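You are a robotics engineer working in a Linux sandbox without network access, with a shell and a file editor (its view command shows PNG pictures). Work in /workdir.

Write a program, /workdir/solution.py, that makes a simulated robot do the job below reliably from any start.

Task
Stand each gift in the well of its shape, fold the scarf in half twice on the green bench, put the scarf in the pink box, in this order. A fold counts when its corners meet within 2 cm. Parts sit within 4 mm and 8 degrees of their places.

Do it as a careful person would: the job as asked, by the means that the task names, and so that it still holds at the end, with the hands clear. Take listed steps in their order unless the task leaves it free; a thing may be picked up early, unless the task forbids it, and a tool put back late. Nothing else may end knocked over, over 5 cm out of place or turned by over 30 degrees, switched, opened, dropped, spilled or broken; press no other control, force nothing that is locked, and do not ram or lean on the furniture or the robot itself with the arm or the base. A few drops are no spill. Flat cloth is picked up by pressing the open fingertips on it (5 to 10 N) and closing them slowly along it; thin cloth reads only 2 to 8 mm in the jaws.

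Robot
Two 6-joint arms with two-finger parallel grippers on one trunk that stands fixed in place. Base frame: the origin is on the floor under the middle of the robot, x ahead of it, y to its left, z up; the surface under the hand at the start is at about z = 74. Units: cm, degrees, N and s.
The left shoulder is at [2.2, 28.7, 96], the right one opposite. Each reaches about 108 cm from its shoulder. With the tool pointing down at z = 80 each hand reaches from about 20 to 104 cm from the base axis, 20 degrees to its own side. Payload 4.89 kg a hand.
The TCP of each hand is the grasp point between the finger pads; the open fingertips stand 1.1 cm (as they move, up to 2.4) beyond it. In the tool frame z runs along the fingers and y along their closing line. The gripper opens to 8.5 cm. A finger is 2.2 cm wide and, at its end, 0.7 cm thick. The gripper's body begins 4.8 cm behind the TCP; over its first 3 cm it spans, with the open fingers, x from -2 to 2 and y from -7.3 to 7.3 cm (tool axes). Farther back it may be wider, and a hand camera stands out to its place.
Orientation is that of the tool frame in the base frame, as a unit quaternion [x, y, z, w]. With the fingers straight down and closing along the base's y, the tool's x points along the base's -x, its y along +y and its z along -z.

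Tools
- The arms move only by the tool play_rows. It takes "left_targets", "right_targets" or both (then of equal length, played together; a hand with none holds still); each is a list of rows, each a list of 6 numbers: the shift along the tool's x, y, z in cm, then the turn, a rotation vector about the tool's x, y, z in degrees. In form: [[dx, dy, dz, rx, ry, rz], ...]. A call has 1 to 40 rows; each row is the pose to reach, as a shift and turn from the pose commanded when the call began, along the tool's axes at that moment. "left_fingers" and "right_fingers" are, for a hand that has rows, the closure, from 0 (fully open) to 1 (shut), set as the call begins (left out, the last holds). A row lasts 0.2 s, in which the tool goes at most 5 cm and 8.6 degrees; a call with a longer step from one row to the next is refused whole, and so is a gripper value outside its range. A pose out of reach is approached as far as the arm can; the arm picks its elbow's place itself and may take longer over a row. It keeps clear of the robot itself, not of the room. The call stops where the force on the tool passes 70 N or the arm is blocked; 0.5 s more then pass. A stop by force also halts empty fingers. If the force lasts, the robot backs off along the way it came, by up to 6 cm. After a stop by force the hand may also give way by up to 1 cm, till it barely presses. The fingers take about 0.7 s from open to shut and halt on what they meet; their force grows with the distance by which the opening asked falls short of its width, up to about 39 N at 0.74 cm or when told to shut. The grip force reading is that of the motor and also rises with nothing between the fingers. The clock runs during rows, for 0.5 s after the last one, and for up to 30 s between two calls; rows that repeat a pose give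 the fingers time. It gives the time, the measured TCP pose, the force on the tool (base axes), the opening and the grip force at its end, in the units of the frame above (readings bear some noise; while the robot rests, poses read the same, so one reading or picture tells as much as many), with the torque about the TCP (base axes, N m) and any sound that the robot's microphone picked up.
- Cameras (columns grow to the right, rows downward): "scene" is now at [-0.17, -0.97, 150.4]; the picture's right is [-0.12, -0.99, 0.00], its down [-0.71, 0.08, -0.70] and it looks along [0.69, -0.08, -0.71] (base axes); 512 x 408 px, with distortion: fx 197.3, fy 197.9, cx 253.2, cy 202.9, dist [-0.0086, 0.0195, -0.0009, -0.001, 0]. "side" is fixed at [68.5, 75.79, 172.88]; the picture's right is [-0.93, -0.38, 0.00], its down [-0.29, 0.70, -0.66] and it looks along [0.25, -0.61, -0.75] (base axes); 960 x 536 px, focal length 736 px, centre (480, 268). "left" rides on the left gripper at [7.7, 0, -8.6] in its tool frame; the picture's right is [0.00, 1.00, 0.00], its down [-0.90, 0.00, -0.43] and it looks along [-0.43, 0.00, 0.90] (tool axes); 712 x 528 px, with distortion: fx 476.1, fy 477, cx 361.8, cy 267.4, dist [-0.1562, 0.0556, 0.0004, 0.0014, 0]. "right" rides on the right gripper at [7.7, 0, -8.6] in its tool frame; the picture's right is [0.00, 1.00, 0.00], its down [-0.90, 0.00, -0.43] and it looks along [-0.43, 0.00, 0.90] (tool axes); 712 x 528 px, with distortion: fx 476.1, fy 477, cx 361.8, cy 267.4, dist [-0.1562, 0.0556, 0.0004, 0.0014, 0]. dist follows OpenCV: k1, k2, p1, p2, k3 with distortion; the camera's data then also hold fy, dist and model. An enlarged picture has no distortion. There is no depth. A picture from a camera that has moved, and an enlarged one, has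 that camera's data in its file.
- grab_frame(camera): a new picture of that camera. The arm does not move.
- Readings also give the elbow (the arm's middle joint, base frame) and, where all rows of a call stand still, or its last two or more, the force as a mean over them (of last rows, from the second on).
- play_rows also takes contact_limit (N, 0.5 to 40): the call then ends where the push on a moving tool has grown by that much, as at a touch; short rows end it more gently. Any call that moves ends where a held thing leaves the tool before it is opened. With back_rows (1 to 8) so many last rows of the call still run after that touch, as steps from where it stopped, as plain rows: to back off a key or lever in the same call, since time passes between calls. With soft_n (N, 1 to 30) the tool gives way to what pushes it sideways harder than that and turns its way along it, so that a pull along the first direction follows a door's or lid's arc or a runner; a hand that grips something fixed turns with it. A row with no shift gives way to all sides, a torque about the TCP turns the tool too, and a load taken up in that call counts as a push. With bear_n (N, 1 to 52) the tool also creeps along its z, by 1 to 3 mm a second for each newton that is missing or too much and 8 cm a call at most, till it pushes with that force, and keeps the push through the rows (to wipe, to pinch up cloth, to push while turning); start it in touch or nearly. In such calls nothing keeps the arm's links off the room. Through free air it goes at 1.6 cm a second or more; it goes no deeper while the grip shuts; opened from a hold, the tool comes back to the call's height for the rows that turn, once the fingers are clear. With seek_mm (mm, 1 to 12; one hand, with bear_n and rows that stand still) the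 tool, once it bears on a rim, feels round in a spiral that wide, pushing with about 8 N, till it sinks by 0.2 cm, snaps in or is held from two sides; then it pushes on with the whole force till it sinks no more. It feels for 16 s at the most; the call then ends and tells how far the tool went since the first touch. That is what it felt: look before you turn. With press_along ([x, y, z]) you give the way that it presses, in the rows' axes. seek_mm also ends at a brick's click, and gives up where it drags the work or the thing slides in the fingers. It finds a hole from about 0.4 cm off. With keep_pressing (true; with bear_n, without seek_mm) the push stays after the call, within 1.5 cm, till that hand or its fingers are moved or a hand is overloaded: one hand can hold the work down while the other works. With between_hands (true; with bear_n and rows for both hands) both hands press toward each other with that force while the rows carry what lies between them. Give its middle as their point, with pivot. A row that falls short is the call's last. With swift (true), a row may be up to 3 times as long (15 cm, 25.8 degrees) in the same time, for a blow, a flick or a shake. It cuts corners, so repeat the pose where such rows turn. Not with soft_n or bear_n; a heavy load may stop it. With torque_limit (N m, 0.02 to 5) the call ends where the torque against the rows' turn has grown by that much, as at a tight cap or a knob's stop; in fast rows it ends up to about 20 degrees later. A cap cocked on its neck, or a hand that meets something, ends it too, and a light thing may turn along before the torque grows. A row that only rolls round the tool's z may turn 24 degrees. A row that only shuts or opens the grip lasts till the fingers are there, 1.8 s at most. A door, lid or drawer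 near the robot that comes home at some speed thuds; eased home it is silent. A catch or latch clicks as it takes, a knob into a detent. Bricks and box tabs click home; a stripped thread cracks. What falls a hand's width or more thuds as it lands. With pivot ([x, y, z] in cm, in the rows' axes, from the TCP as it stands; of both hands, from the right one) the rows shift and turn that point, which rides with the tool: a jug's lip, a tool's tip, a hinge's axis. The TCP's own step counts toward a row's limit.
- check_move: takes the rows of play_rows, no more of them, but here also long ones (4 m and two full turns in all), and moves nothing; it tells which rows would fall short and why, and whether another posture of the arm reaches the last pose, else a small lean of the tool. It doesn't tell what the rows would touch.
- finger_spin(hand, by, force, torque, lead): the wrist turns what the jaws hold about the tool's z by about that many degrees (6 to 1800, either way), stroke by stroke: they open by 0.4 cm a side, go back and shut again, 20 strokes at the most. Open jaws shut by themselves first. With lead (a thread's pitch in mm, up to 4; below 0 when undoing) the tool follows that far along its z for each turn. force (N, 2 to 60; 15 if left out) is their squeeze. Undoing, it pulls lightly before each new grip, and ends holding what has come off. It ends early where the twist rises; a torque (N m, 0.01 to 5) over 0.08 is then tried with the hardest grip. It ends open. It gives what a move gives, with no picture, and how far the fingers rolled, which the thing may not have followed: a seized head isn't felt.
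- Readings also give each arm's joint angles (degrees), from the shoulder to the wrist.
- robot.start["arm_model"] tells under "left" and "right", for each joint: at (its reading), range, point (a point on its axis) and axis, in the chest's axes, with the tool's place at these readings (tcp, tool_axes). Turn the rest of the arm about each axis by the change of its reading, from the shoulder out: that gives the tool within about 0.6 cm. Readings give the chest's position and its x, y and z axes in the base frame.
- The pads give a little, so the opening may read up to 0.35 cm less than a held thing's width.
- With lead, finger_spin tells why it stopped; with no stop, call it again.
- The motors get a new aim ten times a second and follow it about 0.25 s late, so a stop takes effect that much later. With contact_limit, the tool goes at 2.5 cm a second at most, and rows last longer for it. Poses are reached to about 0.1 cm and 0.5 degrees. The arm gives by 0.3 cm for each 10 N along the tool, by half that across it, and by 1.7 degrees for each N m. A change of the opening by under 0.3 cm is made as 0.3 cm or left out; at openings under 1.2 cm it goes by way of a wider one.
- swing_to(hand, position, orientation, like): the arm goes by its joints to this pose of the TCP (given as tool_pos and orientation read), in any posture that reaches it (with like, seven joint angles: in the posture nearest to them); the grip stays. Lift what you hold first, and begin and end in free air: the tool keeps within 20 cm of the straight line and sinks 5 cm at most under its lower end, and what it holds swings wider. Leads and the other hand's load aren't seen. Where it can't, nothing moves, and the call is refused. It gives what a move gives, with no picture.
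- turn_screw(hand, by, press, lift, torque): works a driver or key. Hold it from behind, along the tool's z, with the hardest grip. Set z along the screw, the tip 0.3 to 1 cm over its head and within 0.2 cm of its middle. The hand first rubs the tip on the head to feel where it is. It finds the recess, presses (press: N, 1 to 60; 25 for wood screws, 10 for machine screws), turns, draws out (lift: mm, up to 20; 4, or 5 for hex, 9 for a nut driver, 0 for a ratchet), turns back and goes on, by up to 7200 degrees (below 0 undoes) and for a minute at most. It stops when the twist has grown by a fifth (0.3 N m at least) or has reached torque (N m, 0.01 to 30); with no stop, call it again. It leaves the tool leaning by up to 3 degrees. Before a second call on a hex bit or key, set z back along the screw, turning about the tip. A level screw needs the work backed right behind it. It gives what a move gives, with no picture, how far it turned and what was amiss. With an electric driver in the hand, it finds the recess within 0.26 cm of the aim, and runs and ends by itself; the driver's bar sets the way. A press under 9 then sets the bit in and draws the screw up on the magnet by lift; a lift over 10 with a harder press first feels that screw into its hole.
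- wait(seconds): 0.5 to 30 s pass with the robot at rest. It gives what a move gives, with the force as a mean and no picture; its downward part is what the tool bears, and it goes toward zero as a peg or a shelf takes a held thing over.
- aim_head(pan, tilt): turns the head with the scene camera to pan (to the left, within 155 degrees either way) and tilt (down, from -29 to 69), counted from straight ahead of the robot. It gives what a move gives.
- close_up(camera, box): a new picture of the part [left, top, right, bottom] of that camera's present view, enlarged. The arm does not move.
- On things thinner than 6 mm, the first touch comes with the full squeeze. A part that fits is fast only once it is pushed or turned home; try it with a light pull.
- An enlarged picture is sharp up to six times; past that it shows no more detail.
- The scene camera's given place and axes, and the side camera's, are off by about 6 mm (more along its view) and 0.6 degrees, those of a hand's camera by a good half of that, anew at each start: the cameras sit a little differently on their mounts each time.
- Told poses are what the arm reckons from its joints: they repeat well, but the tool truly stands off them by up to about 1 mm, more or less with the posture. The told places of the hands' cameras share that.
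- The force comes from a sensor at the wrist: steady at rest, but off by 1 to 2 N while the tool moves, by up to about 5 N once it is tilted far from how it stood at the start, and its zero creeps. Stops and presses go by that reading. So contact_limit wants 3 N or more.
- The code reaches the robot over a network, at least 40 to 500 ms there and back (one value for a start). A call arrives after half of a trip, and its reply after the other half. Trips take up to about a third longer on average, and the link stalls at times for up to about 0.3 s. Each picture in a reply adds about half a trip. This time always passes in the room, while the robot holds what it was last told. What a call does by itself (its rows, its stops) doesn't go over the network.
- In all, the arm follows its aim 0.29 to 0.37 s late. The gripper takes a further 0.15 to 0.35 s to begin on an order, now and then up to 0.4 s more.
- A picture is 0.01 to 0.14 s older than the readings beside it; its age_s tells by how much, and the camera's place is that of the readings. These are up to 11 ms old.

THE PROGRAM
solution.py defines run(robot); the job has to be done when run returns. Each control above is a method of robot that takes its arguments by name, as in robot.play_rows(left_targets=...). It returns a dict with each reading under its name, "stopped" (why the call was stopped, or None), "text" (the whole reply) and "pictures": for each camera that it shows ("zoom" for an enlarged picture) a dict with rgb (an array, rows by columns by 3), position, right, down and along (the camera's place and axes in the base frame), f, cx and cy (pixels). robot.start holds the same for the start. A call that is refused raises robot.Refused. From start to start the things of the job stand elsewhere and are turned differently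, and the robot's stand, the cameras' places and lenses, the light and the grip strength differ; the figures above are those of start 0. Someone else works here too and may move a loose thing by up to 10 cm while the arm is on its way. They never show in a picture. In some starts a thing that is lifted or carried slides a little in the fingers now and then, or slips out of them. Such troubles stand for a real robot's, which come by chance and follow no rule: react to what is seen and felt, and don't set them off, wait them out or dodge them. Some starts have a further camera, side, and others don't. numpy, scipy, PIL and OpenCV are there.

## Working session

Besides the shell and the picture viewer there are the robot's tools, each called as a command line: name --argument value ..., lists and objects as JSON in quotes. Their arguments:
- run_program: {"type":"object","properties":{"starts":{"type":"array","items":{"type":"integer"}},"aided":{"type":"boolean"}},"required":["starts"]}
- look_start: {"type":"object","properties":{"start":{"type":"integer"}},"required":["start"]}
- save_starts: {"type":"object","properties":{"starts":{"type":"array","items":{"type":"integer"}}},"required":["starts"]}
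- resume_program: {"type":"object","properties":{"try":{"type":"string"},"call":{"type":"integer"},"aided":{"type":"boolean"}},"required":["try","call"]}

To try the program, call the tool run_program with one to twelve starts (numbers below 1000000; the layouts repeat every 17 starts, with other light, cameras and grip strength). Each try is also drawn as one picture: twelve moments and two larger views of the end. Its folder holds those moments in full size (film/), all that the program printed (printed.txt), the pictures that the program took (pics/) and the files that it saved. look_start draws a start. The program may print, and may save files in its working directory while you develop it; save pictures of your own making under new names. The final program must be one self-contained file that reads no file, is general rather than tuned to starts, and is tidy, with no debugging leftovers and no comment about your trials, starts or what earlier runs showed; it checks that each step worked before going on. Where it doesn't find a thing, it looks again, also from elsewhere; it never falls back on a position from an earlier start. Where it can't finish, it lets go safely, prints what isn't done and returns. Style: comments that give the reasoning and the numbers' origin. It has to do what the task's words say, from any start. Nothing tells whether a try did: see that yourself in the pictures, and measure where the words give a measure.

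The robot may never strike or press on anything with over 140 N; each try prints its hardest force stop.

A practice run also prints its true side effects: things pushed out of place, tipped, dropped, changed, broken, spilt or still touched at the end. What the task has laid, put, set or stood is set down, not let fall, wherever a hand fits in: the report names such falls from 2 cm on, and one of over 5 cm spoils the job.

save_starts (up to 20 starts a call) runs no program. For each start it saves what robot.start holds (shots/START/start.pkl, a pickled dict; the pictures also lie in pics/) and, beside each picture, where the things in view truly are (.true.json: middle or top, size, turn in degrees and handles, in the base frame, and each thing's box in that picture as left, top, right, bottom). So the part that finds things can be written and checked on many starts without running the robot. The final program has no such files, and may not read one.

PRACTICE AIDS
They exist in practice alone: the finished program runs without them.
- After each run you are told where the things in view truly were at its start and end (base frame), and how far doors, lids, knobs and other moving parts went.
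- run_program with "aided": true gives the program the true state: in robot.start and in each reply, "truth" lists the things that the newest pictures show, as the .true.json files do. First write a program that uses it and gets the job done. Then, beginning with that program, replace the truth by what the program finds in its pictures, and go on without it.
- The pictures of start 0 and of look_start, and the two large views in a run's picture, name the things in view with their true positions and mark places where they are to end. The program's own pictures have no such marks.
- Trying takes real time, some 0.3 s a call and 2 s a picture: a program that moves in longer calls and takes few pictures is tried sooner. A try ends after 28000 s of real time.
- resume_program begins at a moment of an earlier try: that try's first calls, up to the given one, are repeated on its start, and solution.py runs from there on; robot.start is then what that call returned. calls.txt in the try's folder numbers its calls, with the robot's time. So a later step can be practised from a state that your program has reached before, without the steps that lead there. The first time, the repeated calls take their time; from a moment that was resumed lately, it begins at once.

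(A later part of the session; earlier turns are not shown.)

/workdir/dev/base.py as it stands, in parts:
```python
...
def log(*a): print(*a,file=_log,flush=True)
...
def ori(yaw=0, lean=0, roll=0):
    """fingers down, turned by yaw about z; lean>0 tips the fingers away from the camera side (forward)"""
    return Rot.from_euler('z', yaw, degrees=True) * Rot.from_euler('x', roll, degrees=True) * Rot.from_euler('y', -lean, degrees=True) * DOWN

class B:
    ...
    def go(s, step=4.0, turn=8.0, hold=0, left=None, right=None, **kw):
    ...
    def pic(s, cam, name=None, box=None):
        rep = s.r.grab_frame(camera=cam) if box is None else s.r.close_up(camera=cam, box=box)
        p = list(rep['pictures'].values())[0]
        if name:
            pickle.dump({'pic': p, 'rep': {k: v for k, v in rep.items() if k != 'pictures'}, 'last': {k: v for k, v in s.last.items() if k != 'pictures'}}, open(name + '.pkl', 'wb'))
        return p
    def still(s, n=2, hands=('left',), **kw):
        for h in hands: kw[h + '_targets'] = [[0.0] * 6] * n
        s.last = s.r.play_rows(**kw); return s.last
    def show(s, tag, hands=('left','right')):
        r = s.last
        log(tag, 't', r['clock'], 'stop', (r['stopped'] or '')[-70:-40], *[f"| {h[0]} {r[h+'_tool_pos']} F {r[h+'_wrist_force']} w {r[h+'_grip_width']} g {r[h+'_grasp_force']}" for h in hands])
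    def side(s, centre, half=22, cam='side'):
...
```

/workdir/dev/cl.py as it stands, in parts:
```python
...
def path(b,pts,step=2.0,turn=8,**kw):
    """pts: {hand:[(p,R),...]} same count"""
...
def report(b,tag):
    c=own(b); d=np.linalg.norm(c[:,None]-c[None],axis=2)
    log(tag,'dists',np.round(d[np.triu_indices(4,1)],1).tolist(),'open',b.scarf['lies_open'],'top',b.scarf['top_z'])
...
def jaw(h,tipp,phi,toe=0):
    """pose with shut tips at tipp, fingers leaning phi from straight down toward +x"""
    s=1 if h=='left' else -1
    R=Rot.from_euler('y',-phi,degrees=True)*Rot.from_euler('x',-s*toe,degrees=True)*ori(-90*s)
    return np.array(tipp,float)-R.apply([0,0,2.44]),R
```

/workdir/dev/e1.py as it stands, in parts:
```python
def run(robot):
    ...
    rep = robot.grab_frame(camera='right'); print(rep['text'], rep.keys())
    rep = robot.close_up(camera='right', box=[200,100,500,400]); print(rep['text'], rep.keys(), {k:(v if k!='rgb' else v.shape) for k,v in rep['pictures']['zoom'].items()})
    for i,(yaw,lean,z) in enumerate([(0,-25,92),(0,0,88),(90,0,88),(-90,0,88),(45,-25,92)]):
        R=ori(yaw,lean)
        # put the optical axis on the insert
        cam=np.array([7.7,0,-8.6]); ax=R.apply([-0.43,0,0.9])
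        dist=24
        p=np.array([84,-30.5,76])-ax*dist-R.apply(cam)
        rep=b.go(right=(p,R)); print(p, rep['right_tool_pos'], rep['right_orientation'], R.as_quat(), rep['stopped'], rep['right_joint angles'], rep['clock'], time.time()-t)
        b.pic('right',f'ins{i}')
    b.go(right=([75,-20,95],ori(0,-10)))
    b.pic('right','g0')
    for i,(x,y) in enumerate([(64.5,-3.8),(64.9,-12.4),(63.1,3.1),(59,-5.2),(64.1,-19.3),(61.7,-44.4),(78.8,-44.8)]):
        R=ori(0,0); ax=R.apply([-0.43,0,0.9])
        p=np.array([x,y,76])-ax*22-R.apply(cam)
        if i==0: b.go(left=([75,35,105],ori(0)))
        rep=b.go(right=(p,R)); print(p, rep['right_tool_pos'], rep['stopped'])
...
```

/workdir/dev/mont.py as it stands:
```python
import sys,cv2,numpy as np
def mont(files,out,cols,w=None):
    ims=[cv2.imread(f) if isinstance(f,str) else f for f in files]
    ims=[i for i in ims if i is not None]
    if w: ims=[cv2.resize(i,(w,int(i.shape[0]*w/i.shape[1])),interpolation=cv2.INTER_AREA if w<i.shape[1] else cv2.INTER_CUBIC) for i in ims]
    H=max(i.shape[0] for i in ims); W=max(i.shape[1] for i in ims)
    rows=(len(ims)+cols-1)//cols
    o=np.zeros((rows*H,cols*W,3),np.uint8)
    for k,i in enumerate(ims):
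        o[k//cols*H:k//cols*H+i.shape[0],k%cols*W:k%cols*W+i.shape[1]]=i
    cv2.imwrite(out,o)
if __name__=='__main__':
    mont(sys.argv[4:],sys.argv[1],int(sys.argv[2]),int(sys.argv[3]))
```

resume_program --try "013_start2" --call 56 --aided true

```text
start 2: the program ran to its end; ended at 159 s after 28 calls; force stops 0; side effects: none; picture: runs/016_start2/film.png
truly, at the start (base frame, cm): ring box middle [65.0, -48.8, 75.5], turned -170.0 degrees; scent bottle middle [80.0, -67.4, 76.2], turned -59.0 degrees; pill box middle [66.0, -25.0, 75.2], turned -168.0 degrees; lipstick case middle [61.2, -33.4, 77.2], turned 146.0 degrees; scarf ring middle [66.1, -18.8, 75.2], turned -141.0 degrees; brooch box middle [64.8, -70.1, 75.4], turned -99.0 degrees; locket box middle [67.5, -59.5, 75.3], turned 179.0 degrees; scarf middle [82.0, 6.3, 74.1], its own corners [[61.7, 21.1, 74.0], [66.6, -13.7, 74.0], [102.3, -8.7, 74.0], [97.3, 26.4, 74.0]], 100% lying open; green bench top [92.7, -32.5, 74.0], turned -90.0 degrees; pink box top [84.0, -32.5, 74.4], turned -90.0 degrees; pink box middle [84.0, -38.5, 75.5], turned -90.0 degrees
truly, at the end (base frame, cm): ring box middle [65.0, -48.8, 75.5], turned -170.0 degrees; scent bottle middle [80.0, -67.4, 76.2], turned -59.0 degrees; pill box middle [66.0, -25.0, 75.2], turned -168.0 degrees; lipstick case middle [61.2, -33.4, 77.2], turned 146.0 degrees; scarf ring middle [66.1, -18.8, 75.2], turned -141.0 degrees; brooch box middle [64.8, -70.1, 75.4], turned -99.0 degrees; locket box middle [67.5, -59.5, 75.3], turned 179.0 degrees; scarf middle [83.2, -33.5, 75.4], its own corners [[75.4, -41.4, 74.8], [75.0, -41.3, 74.9], [74.5, -41.4, 75.0], [75.3, -40.8, 74.8]], 21% lying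 open; green bench top [92.7, -32.5, 74.0], turned -90.0 degrees; pink box top [84.0, -32.5, 74.4], turned -90.0 degrees; folded teal t-shirt middle [78.6, 48.0, 79.2], turned -91.0 degrees; folded teal t-shirt middle [79.3, 47.4, 77.1], turned -89.0 degrees; folded teal t-shirt middle [79.2, 47.7, 75.0], turned -89.0 degrees; pink box middle [84.0, -38.5, 75.5], turned -90.0 degrees
```

```bash
cd /workdir; R=runs/016_start2; cat $R/log.txt | cut -c1-400; python3 dev/mont.py v/a.png 3 500 $(ls $R/pics/*.png | tail -9); tail -32 $R/calls.txt | tr '\n' ';'
```

```text
touch t 108.4 stop ommanded pose now lies on the  | l [69.33, 11.49, 75.58] F [-0.4, 0.4, 1.5] w 8.51 g 0.6
touch t 110.6 stop ommanded pose now lies on the  | r [69.33, -0.23, 75.57] F [-1.0, 0.1, 1.0] w 8.51 g 0.8
turned t 114.9 stop  | l [69.96, 5.54, 75.58] F [1.0, -0.6, 0.4] w 8.51 g 0.1 | r [58.83, 5.84, 75.33] F [7.1, 0.3, 16.5] w 8.81 g 3.4
   scarf {'centre': [64.3, 5.7, 74.4], 'top_z': 76.2, 'own_corners': [[56.2, -1.9, 74.9], [56.1, -2.1, 75.6], [55.7, -1.8, 76.2], [56.5, -2.2, 74.0]], 'lies_open': 0.25}
   scarf {'centre': [64.1, 5.7, 74.3], 'top_z': 75.5, 'own_corners': [[56.2, -2.8, 73.9], [55.9, -3.2, 74.0], [55.5, -3.3, 74.7], [56.3, -2.4, 73.8]], 'lies_open': 0.26}
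turned dists [0.5, 1.2, 0.4, 0.8, 0.9, 1.5] open 0.26 top 75.5
at t 125.2 stop  | l [65.04, 30.01, 99.99] F [-0.1, -0.3, -0.2] w 8.51 g 0.1 | r [55.61, -0.51, 75.8] F [-0.9, -0.8, -0.9] w 7.29 g 0.2
shut t 130.8 stop  | l [65.04, 30.02, 99.99] F [-0.3, -0.4, -0.3] w 8.51 g 0.1 | r [55.61, -0.52, 75.87] F [0.2, -0.7, 1.3] w 0.18 g 25.1
lifted t 135.3 stop  | l [65.04, 30.02, 99.98] F [-0.2, -0.2, -0.5] w 8.51 g 0.2 | r [67.85, 6.5, 102.27] F [-0.7, 0.5, -0.5] w 0.18 g 24.8
   scarf {'centre': [67.5, 8.9, 91.8], 'top_z': 102.0, 'own_corners': [[68.1, 4.2, 101.1], [68.1, 3.8, 101.5], [68.0, 3.6, 101.9], [68.1, 4.7, 101.2]], 'lies_open': 0.09}
hang dists [0.6, 1.0, 0.5, 0.5, 0.9, 1.3] open 0.09 top 102.0
over t 140.0 stop  | l [65.04, 30.02, 99.99] F [-0.1, -0.4, -0.2] w 8.51 g 0.0 | r [93.37, -22.5, 102.54] F [-0.3, 0.0, -0.4] w 0.18 g 25.0
   scarf {'centre': [93.1, -20.4, 92.0], 'top_z': 102.2, 'own_corners': [[93.7, -24.8, 101.4], [93.6, -25.2, 101.7], [93.5, -25.4, 102.2], [93.6, -24.3, 101.4]], 'lies_open': 0.08}
hang dists [0.5, 1.0, 0.5, 0.5, 0.9, 1.4] open 0.08 top 102.2
laid t 146.6 stop  | l [65.04, 30.01, 99.99] F [-0.1, -0.5, 0.2] w 8.51 g 0.0 | r [76.57, -39.2, 77.88] F [-0.5, -0.1, -0.1] w 0.18 g 24.7
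   scarf {'centre': [83.2, -33.5, 75.7], 'top_z': 79.5, 'own_corners': [[77.0, -41.5, 76.8], [76.9, -41.9, 77.2], [76.8, -42.1, 77.6], [77.0, -41.0, 76.8]], 'lies_open': 0.19}
laid dists [0.6, 1.0, 0.5, 0.5, 1.0, 1.4] open 0.19 top 79.5
   scarf {'centre': [83.2, -33.5, 75.4], 'top_z': 78.6, 'own_corners': [[75.4, -41.4, 74.8], [75.0, -41.3, 74.9], [74.5, -41.4, 75.0], [75.3, -40.8, 74.8]], 'lies_open': 0.21}
end dists [0.4, 0.9, 0.6, 0.5, 0.6, 1.0] open 0.21 top 78.6
53 96.0 s play_rows;54 97.4 s play_rows;55 97.7 s grab_frame;56 100.4 s play_rows;57 104.5 s play_rows;58 106.2 s play_rows;59 108.4 s play_rows;60 110.6 s play_rows;61 114.9 s play_rows;62 115.2 s grab_frame;63 115.7 s close_up;64 117.2 s play_rows;65 120.5 s play_rows;66 120.9 s close_up;67 123.7 s play_rows;68 125.2 s play_rows;69 125.5 s grab_frame;70 128.5 s play_rows;71 130.8 s play_rows;72 131.1 s grab_frame;73 135.3 s play_rows;74 135.7 s close_up;75 140.0 s play_rows;76 140.3 s close_up;77 146.6 s play_rows;78 146.9 s close_up;79 149.4 s play_rows;80 151.7 s play_rows;81 155.2 s play_rows;82 155.5 s grab_frame;83 157.9 s play_rows;84 158.2 s close_up;
```

View /workdir/v/a.png

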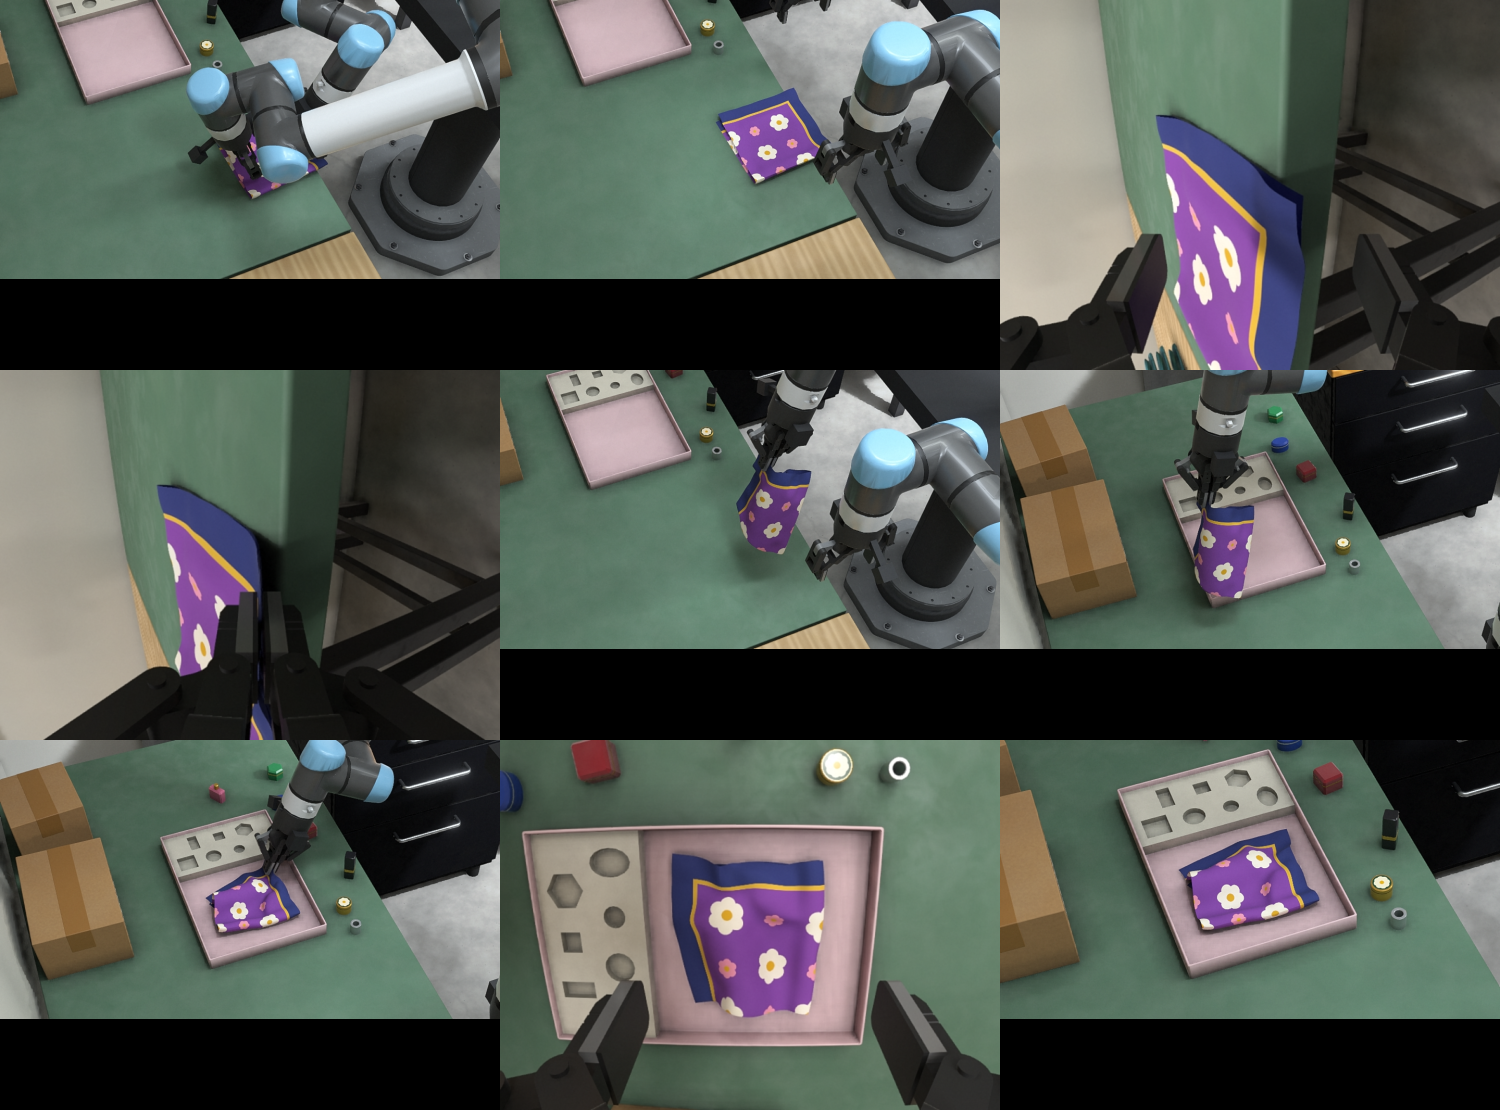

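```bash
cd /workdir; cat > dev/e13.py <<'E'
def run(robot):
    b = B(robot); XE=58.5; phi=62; h='right'
    J=lambda p,ph: jaw(h,p,ph,0); y=-3+5.0; al=np.radians(30); e=np.array([np.cos(al),np.sin(al),0]); a=np.array([-e[1],e[0],0])
    path(b,{h:[J([XE-5,y,88],30),J([XE-5,y,76],phi)]},step=4)
    b.go(**{h:J([XE-.8,y,74.7],phi)+(0.15,)},step=2); b.show('at')
    b.still(4,(h,),right_fingers=0.7); b.still(4,(h,),right_fingers=1); b.show('shut')
    def K(p,be):
        R=Rot.from_rotvec(a*np.radians(be))*jaw(h,[0,0,0],90)[1]; return np.array(p)-R.apply([0,0,2.44]),R
    G=np.array([XE-.8,y,74.0]); up=np.array([0,0,1.])
    path(b,{h:[K(G+e*0.5+up*4,40),K(G+e*6+up*12,70),K(G+e*12+up*19,85),K(G+e*13+up*24,85)]},step=2); b.show('lifted'); b.side([70,5,85],28); report(b,'hang')
    X,Y=84,-32.5; E=np.array([X-6.5,Y-4,74.4])
    path(b,{h:[K(E+e*18+up*24,85)]},step=2.5); b.show('over'); b.side([X,Y,85],28); report(b,'hang')
    path(b,{h:[K(E+e*18+up*19,85),K(E+e*11+up*11,75),K(E+e*5+up*5,70),J(E+up*1.2,28)]},step=1.5); b.show('laid'); b.side([X,Y,82],28); report(b,'laid')
    b.still(4,(h,),right_fingers=0.5)
    path(b,{h:[J(E+[-2,0,4.5],25),J(E+[-3.5,0,13],20)]},step=2)
    b.go(right=([X-5,Y,100],ori(0,-10),0)); b.pic(h); b.go(right=([55,-30,100],ori(0))); b.side([X,Y,76],20); report(b,'end')
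E
cat dev/base.py dev/cl.py dev/e13.py > solution.py
```

```text
(no output)
```

resume_program --try "016_start2" --call 65 --aided true

```text
start 2: the program ran to its end; ended at 158 s after 17 calls; force stops 0; side effects: none; picture: runs/017_start2/film.png
truly, at the start (base frame, cm): ring box middle [65.0, -48.8, 75.5], turned -170.0 degrees; scent bottle middle [80.0, -67.4, 76.2], turned -59.0 degrees; pill box middle [66.0, -25.0, 75.2], turned -168.0 degrees; lipstick case middle [61.2, -33.4, 77.2], turned 146.0 degrees; scarf ring middle [66.1, -18.8, 75.2], turned -141.0 degrees; brooch box middle [64.8, -70.1, 75.4], turned -99.0 degrees; locket box middle [67.5, -59.5, 75.3], turned 179.0 degrees; scarf middle [82.0, 6.3, 74.1], its own corners [[61.7, 21.1, 74.0], [66.6, -13.7, 74.0], [102.3, -8.7, 74.0], [97.3, 26.4, 74.0]], 100% lying open; green bench top [92.7, -32.5, 74.0], turned -90.0 degrees; pink box top [84.0, -32.5, 74.4], turned -90.0 degrees; pink box middle [84.0, -38.5, 75.5], turned -90.0 degrees
truly, at the end (base frame, cm): ring box middle [65.0, -48.8, 75.5], turned -170.0 degrees; scent bottle middle [80.0, -67.4, 76.2], turned -59.0 degrees; pill box middle [66.0, -25.0, 75.2], turned -168.0 degrees; lipstick case middle [61.2, -33.4, 77.2], turned 146.0 degrees; scarf ring middle [66.1, -18.8, 75.2], turned -141.0 degrees; brooch box middle [64.8, -70.1, 75.4], turned -99.0 degrees; locket box middle [67.5, -59.5, 75.3], turned 179.0 degrees; scarf middle [82.8, -32.7, 75.2], its own corners [[75.3, -41.1, 74.5], [75.2, -41.6, 74.5], [74.6, -41.4, 75.1], [75.4, -40.7, 74.4]], 24% lying open; green bench top [92.7, -32.5, 74.0], turned -90.0 degrees; pink box top [84.0, -32.5, 74.4], turned -90.0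 degrees; folded teal t-shirt middle [78.6, 48.0, 79.2], turned -91.0 degrees; folded teal t-shirt middle [79.3, 47.4, 77.1], turned -89.0 degrees; folded teal t-shirt middle [79.2, 47.7, 75.0], turned -89.0 degrees; pink box middle [84.0, -38.5, 75.5], turned -90.0 degrees
```

```bash
cd /workdir; R=runs/017_start2; cat $R/log.txt | cut -c1-400; python3 dev/mont.py v/a.png 3 500 $(ls $R/pics/*.png | tail -5); tail -20 $R/calls.txt | tr '\n' ';'
```

```text
at t 124.8 stop  | l [65.04, 30.01, 99.99] F [-0.3, 0.0, 0.0] w 8.51 g 0.1 | r [55.52, 2.01, 75.88] F [-0.7, -0.8, -0.9] w 7.29 g 0.0
shut t 129.8 stop  | l [65.04, 30.01, 99.99] F [-0.5, -0.1, 0.0] w 8.51 g 0.0 | r [55.55, 2.0, 75.9] F [-0.1, -0.7, 0.4] w 0.18 g 24.6
lifted t 134.1 stop  | l [65.03, 30.01, 99.99] F [-0.2, -0.2, -0.2] w 8.51 g 0.2 | r [68.2, 9.46, 100.03] F [0.4, 0.0, 0.6] w 0.18 g 24.6
   scarf {'centre': [69.0, 8.5, 90.4], 'top_z': 102.2, 'own_corners': [[69.8, 5.1, 101.3], [69.8, 4.9, 101.8], [71.7, 6.6, 102.2], [69.7, 5.4, 101.1]], 'lies_open': 0.06}
hang dists [0.5, 2.6, 0.4, 2.6, 0.9, 2.6] open 0.06 top 102.2
over t 139.7 stop  | l [65.06, 29.99, 99.98] F [-0.2, -0.4, -0.2] w 8.51 g 0.1 | r [92.42, -26.48, 100.49] F [0.5, -0.3, 0.3] w 0.18 g 24.5
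   scarf {'centre': [93.2, -27.5, 90.9], 'top_z': 102.6, 'own_corners': [[93.9, -30.9, 101.8], [93.9, -31.1, 102.2], [96.0, -29.2, 102.6], [93.9, -30.6, 101.6]], 'lies_open': 0.06}
hang dists [0.4, 2.8, 0.4, 2.9, 0.8, 2.7] open 0.06 top 102.6
laid t 145.7 stop  | l [65.04, 30.02, 99.99] F [-0.4, -0.3, 0.1] w 8.51 g 0.2 | r [76.28, -36.37, 77.78] F [-0.2, -0.1, 0.1] w 0.18 g 24.4
   scarf {'centre': [83.0, -32.7, 75.5], 'top_z': 78.0, 'own_corners': [[75.7, -40.8, 75.9], [76.4, -41.5, 77.0], [77.4, -41.4, 78.0], [75.8, -40.5, 76.0]], 'lies_open': 0.22}
laid dists [1.5, 2.8, 0.3, 1.4, 1.5, 2.7] open 0.22 top 78.0
   scarf {'centre': [82.8, -32.7, 75.2], 'top_z': 77.9, 'own_corners': [[75.3, -41.1, 74.5], [75.2, -41.6, 74.5], [74.6, -41.4, 75.1], [75.4, -40.7, 74.4]], 'lies_open': 0.24}
end dists [0.5, 1.0, 0.4, 0.9, 0.9, 1.3] open 0.24 top 77.9
63 115.7 s close_up;64 117.2 s play_rows;65 120.5 s play_rows;66 123.2 s play_rows;67 124.8 s play_rows;68 127.5 s play_rows;69 129.8 s play_rows;70 134.1 s play_rows;71 134.4 s grab_frame;72 134.9 s close_up;73 139.7 s play_rows;74 140.0 s close_up;75 145.7 s play_rows;76 146.0 s close_up;77 148.5 s play_rows;78 151.0 s play_rows;79 154.4 s play_rows;80 154.8 s grab_frame;81 157.2 s play_rows;82 157.6 s close_up;
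```

View /workdir/v/a.png

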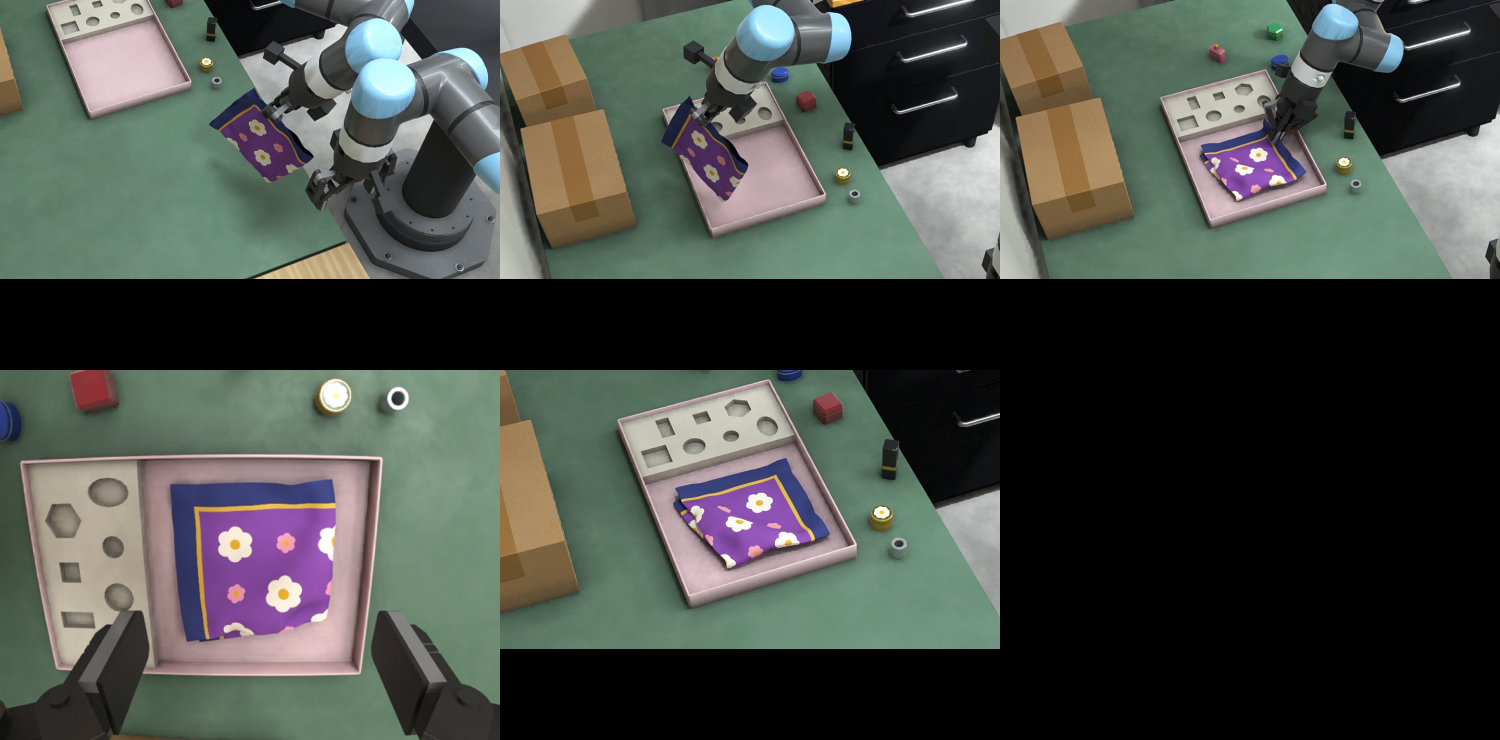

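```bash
cd /workdir; cat > dev/e14.py <<'E'
def run(robot):
    b = B(robot); XE=58.5; phi=62; h='right'
    def J(p,ph,yaw=0):
        R=Rot.from_euler('z',yaw,degrees=True)*jaw('left',[0,0,0],ph)[1]; return np.array(p)-R.apply([0,0,2.44]),R
    y=-3+4.5; al=np.radians(32); e=np.array([np.cos(al),np.sin(al),0]); a=np.array([-e[1],e[0],0])
    b.go(left=([55,40,100],ori(0)),right=([50,-15,92],ori(0)))
    path(b,{h:[J([XE-5,y,88],30),J([XE-5,y,76],phi)]},step=4)
    b.go(**{h:J([XE-.8,y,74.7],phi)+(0.15,)},step=2); b.show('at'); log(b.last['right_joint angles'])
    b.still(4,(h,),right_fingers=0.7); b.still(4,(h,),right_fingers=1); b.show('shut')
    def K(p,be,yaw=0):
        R=Rot.from_euler('z',yaw,degrees=True)*Rot.from_rotvec(a*np.radians(be))*J([0,0,0],90)[1]; return np.array(p)-R.apply([0,0,2.44]),R
    G=np.array([XE-.8,y,74.0]); up=np.array([0,0,1.])
    path(b,{h:[K(G+e*0.5+up*4,40),K(G+e*6+up*12,70),K(G+e*12+up*19,85),K(G+e*13+up*24,85)]},step=2); b.show('lifted'); b.side([70,5,85],28); report(b,'hang')
    X,Y=84,-32.5; E=np.array([X+4.3,Y-6.5,74.4]); e2=np.array([-e[1],e[0],0])
    path(b,{h:[K(E+e2*28+up*24,85,90),K(E+e2*26+up*20,85,90)]},step=2.5,turn=6); b.show('over'); b.side([X,Y+10,85],28); report(b,'hang')
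    path(b,{h:[K(E+e2*19+up*16,80,90),K(E+e2*12+up*10,75,90),K(E+e2*5+up*4.5,70,90),J(E+up*1.6,22,90)]},step=1.5); b.show('laid'); b.side([X,Y,82],28); report(b,'laid'); log(b.last['right_joint angles'])
    b.still(4,(h,),right_fingers=0.55)
    path(b,{h:[J(E+[0,-1.5,5],20,90),J(E+[0,-2,14],10,90)]},step=2)
    b.go(right=([X-5,Y,100],ori(0,-10),0)); b.pic(h); b.go(right=([55,-30,100],ori(0))); b.side([X,Y,76],20); report(b,'end')
E
cat dev/base.py dev/cl.py dev/e14.py > solution.py
```

```text
(no output)
```

resume_program --try "016_start2" --call 65 --aided true

```text
start 2: the program ran to its end; ended at 162 s after 18 calls; force stops 0; side effects: none; picture: runs/018_start2/film.png
truly, at the start (base frame, cm): ring box middle [65.0, -48.8, 75.5], turned -170.0 degrees; scent bottle middle [80.0, -67.4, 76.2], turned -59.0 degrees; pill box middle [66.0, -25.0, 75.2], turned -168.0 degrees; lipstick case middle [61.2, -33.4, 77.2], turned 146.0 degrees; scarf ring middle [66.1, -18.8, 75.2], turned -141.0 degrees; brooch box middle [64.8, -70.1, 75.4], turned -99.0 degrees; locket box middle [67.5, -59.5, 75.3], turned 179.0 degrees; scarf middle [82.0, 6.3, 74.1], its own corners [[61.7, 21.1, 74.0], [66.6, -13.7, 74.0], [102.3, -8.7, 74.0], [97.3, 26.4, 74.0]], 100% lying open; green bench top [92.7, -32.5, 74.0], turned -90.0 degrees; pink box top [84.0, -32.5, 74.4], turned -90.0 degrees; pink box middle [84.0, -38.5, 75.5], turned -90.0 degrees
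truly, at the end (base frame, cm): ring box middle [65.0, -48.8, 75.5], turned -170.0 degrees; scent bottle middle [80.0, -67.4, 76.2], turned -59.0 degrees; pill box middle [66.0, -25.0, 75.2], turned -168.0 degrees; lipstick case middle [61.2, -33.4, 77.2], turned 146.0 degrees; scarf ring middle [66.1, -18.8, 75.2], turned -141.0 degrees; brooch box middle [64.8, -70.1, 75.4], turned -99.0 degrees; locket box middle [67.5, -59.5, 75.3], turned 179.0 degrees; scarf middle [84.0, -33.4, 74.8], its own corners [[92.4, -41.4, 74.5], [92.8, -41.4, 74.5], [92.8, -41.6, 75.9], [92.2, -41.3, 74.4]], 25% lying open; green bench top [92.7, -32.5, 74.0], turned -90.0 degrees; pink box top [84.0, -32.5, 74.4], turned -90.0 degrees; folded teal t-shirt middle [78.6, 48.0, 79.2], turned -91.0 degrees; folded teal t-shirt middle [79.3, 47.4, 77.1], turned -89.0 degrees; folded teal t-shirt middle [79.2, 47.7, 75.0], turned -89.0 degrees; pink box middle [84.0, -38.5, 75.5], turned -90.0 degrees
```

```bash
cd /workdir; R=runs/018_start2; cat $R/log.txt | cut -c1-400; python3 dev/mont.py v/a.png 3 500 $(ls $R/pics/*.png | tail -5)
```

```text
at t 129.5 stop  | l [55.05, 39.96, 100.07] F [0.0, -0.3, 0.0] w 8.51 g 0.0 | r [55.58, 1.53, 75.77] F [-0.7, -0.4, -1.1] w 7.29 g 0.1
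[42.1, 59.6, 0.0, 109.2, 223.1, 126.3, 113.0]
shut t 134.6 stop  | l [55.04, 39.96, 100.08] F [-0.2, -0.3, 0.0] w 8.51 g 0.1 | r [55.56, 1.54, 75.82] F [0.4, -1.0, 1.4] w 0.18 g 24.9
lifted t 138.9 stop  | l [55.04, 39.95, 100.08] F [0.0, 0.0, 0.3] w 8.51 g 0.1 | r [67.97, 9.34, 100.02] F [0.3, -0.5, 0.5] w 0.18 g 24.5
   scarf {'centre': [68.8, 8.5, 90.3], 'top_z': 101.7, 'own_corners': [[69.8, 5.7, 101.3], [70.0, 5.4, 101.7], [71.6, 8.4, 101.5], [69.8, 5.9, 101.0]], 'lies_open': 0.07}
hang dists [0.5, 3.3, 0.4, 3.4, 0.9, 3.1] open 0.07 top 101.7
over t 144.3 stop  | l [55.03, 39.96, 100.08] F [-0.2, -0.3, 0.3] w 8.51 g 0.0 | r [73.58, -17.69, 96.41] F [-1.3, -0.1, -0.9] w 0.18 g 24.3
   scarf {'centre': [74.3, -16.6, 86.6], 'top_z': 98.0, 'own_corners': [[77.4, -16.1, 97.6], [77.6, -16.0, 98.0], [74.3, -14.2, 97.8], [77.2, -16.1, 97.4]], 'lies_open': 0.07}
hang dists [0.5, 3.6, 0.3, 3.8, 0.7, 3.5] open 0.07 top 98.0
laid t 150.7 stop  | l [55.03, 39.96, 100.08] F [0.1, -0.4, 0.2] w 8.51 g 0.0 | r [88.2, -39.91, 78.18] F [-0.5, 0.3, -0.4] w 0.18 g 24.8
   scarf {'centre': [84.1, -33.2, 75.1], 'top_z': 78.2, 'own_corners': [[92.4, -40.0, 77.0], [92.8, -39.8, 77.4], [92.8, -38.5, 78.2], [92.1, -39.9, 76.8]], 'lies_open': 0.24}
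laid dists [0.6, 2.0, 0.4, 1.5, 0.9, 2.1] open 0.24 top 78.2
[-14.2, 58.1, 0.0, 57.3, 109.7, 68.6, -15.2]
   scarf {'centre': [84.0, -33.4, 74.8], 'top_z': 76.4, 'own_corners': [[92.4, -41.4, 74.5], [92.8, -41.4, 74.5], [92.8, -41.6, 75.9], [92.2, -41.3, 74.4]], 'lies_open': 0.25}
end dists [0.4, 1.5, 0.2, 1.4, 0.6, 1.6] open 0.25 top 76.4
```

View /workdir/v/a.png

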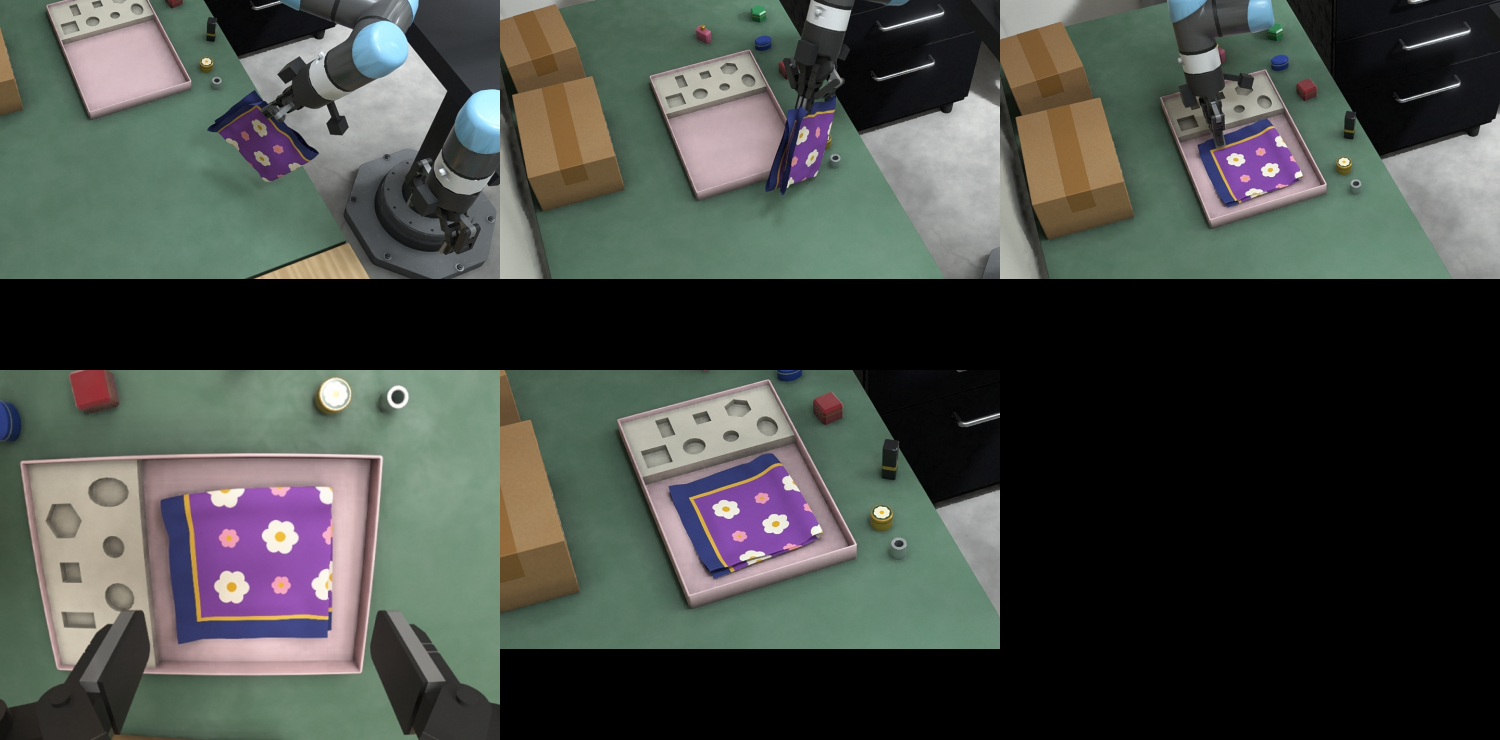

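```bash
cd /workdir; python3 - <<'E'
import pickle,numpy as np,cv2
for i in range(5):
    d=pickle.load(open(f'runs/002_start0/ins{i}.pkl','rb')); p=d['pic']
    print(i,{k:(np.round(v,3).tolist() if k!='rgb' and not isinstance(v,str) else None) for k,v in p.items()},d['last']['right_tool_pos'],d['last']['right_orientation'])
    cv2.imwrite(f'v/ins{i}.png',p['rgb'][...,::-1])
for i in range(7):
    d=pickle.load(open(f'runs/002_start0/gift{i}.pkl','rb')); p=d['pic']; cv2.imwrite(f'v/gift{i}.png',p['rgb'][...,::-1])
s=pickle.load(open('shots/0/start.pkl','rb'))
print(s['arm_model']['right'])
E
python3 dev/mont.py v/a.png 3 600 v/ins?.png;python3 dev/mont.py v/b.png 4 450 v/gift?.png
```

```text
0 {'position': [82.3, -30.62, 99.84], 'right': [0.004, 1.0, 0.003], 'down': [0.996, -0.005, 0.088], 'along': [0.088, 0.003, -0.996], 'f': 476.1, 'cx': 361.8, 'cy': 267.4, 'fy': 477.0, 'dist': [-0.156, 0.056, 0.0, 0.001, 0.0], 'model': None, 'age_s': 0.102, 'rgb': None} [86.59, -30.56, 89.08] [0.002, 0.984, 0.001, -0.177]
1 {'position': [73.65, -30.51, 97.7], 'right': [-0.003, 1.0, -0.003], 'down': [0.904, 0.004, 0.428], 'along': [0.428, -0.002, -0.904], 'f': 476.1, 'cx': 361.8, 'cy': 267.4, 'fy': 477.0, 'dist': [-0.156, 0.056, 0.0, 0.001, 0.0], 'model': None, 'age_s': 0.1, 'rgb': None} [81.34, -30.49, 89.03] [-0.001, 1.0, -0.002, -0.002]
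2 {'position': [83.88, -40.79, 97.58], 'right': [-1.0, 0.004, 0.002], 'down': [0.004, 0.902, 0.431], 'along': [-0.0, 0.431, -0.902], 'f': 476.1, 'cx': 361.8, 'cy': 267.4, 'fy': 477.0, 'dist': [-0.156, 0.056, 0.0, 0.001, 0.0], 'model': None, 'age_s': 0.119, 'rgb': None} [83.97, -33.09, 88.97] [-0.706, 0.708, 0.001, -0.001]
3 {'position': [83.87, -20.27, 97.64], 'right': [1.0, 0.003, 0.002], 'down': [0.001, -0.904, 0.427], 'along': [0.003, -0.427, -0.904], 'f': 476.1, 'cx': 361.8, 'cy': 267.4, 'fy': 477.0, 'dist': [-0.156, 0.056, 0.0, 0.001, 0.0], 'model': None, 'age_s': 0.11, 'rgb': None} [83.94, -27.92, 88.99] [0.707, 0.707, 0.002, -0.001]
4 {'position': [83.79, -30.64, 100.03], 'right': [-0.709, 0.706, -0.007], 'down': [0.705, 0.709, 0.009], 'along': [0.011, 0.002, -1.0], 'f': 476.1, 'cx': 361.8, 'cy': 267.4, 'fy': 477.0, 'dist': [-0.156, 0.056, 0.0, 0.001, 0.0], 'model': None, 'age_s': 0.105, 'rgb': None} [86.23, -28.29, 88.93] [-0.374, 0.902, -0.086, -0.199]
{'at': [6.87, 11.04, 0.0, 96.05, 107.11, 89.94, 7.11], 'range': [[-170.0, 170.0], [-95.0, 112.0], [0.0, 0.0], [2.0, 164.0], [-66.0, 273.0], [-170.0, 170.0], [-175.0, 175.0]], 'point': [[6.0, -42.0, 0.0], [4.35, -28.3, 0.0], [4.35, -28.3, 0.0], [14.0, -40.33, 41.71], [51.2, -35.85, 30.2], [49.68, -23.24, 30.2], [59.61, -22.03, 20.2]], 'axis': [[0.0, 0.0, 1.0], [-0.1197, 0.9928, 0.0], [0.0, 0.0, 0.0], [-0.1197, 0.9928, 0.0], [0.1197, -0.9928, 0.0], [-0.9928, -0.1197, -0.0004], [0.0002, 0.0011, -1.0]], 'slides': [False, False, False, False, False, False, False], 'tcp': [59.61, -22.01, 5.99], 'tool_axes': [[-1.0, 0.0041, -0.0002], [0.0041, 1.0, 0.0011], [0.0002, 0.0011, -1.0]]}
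```

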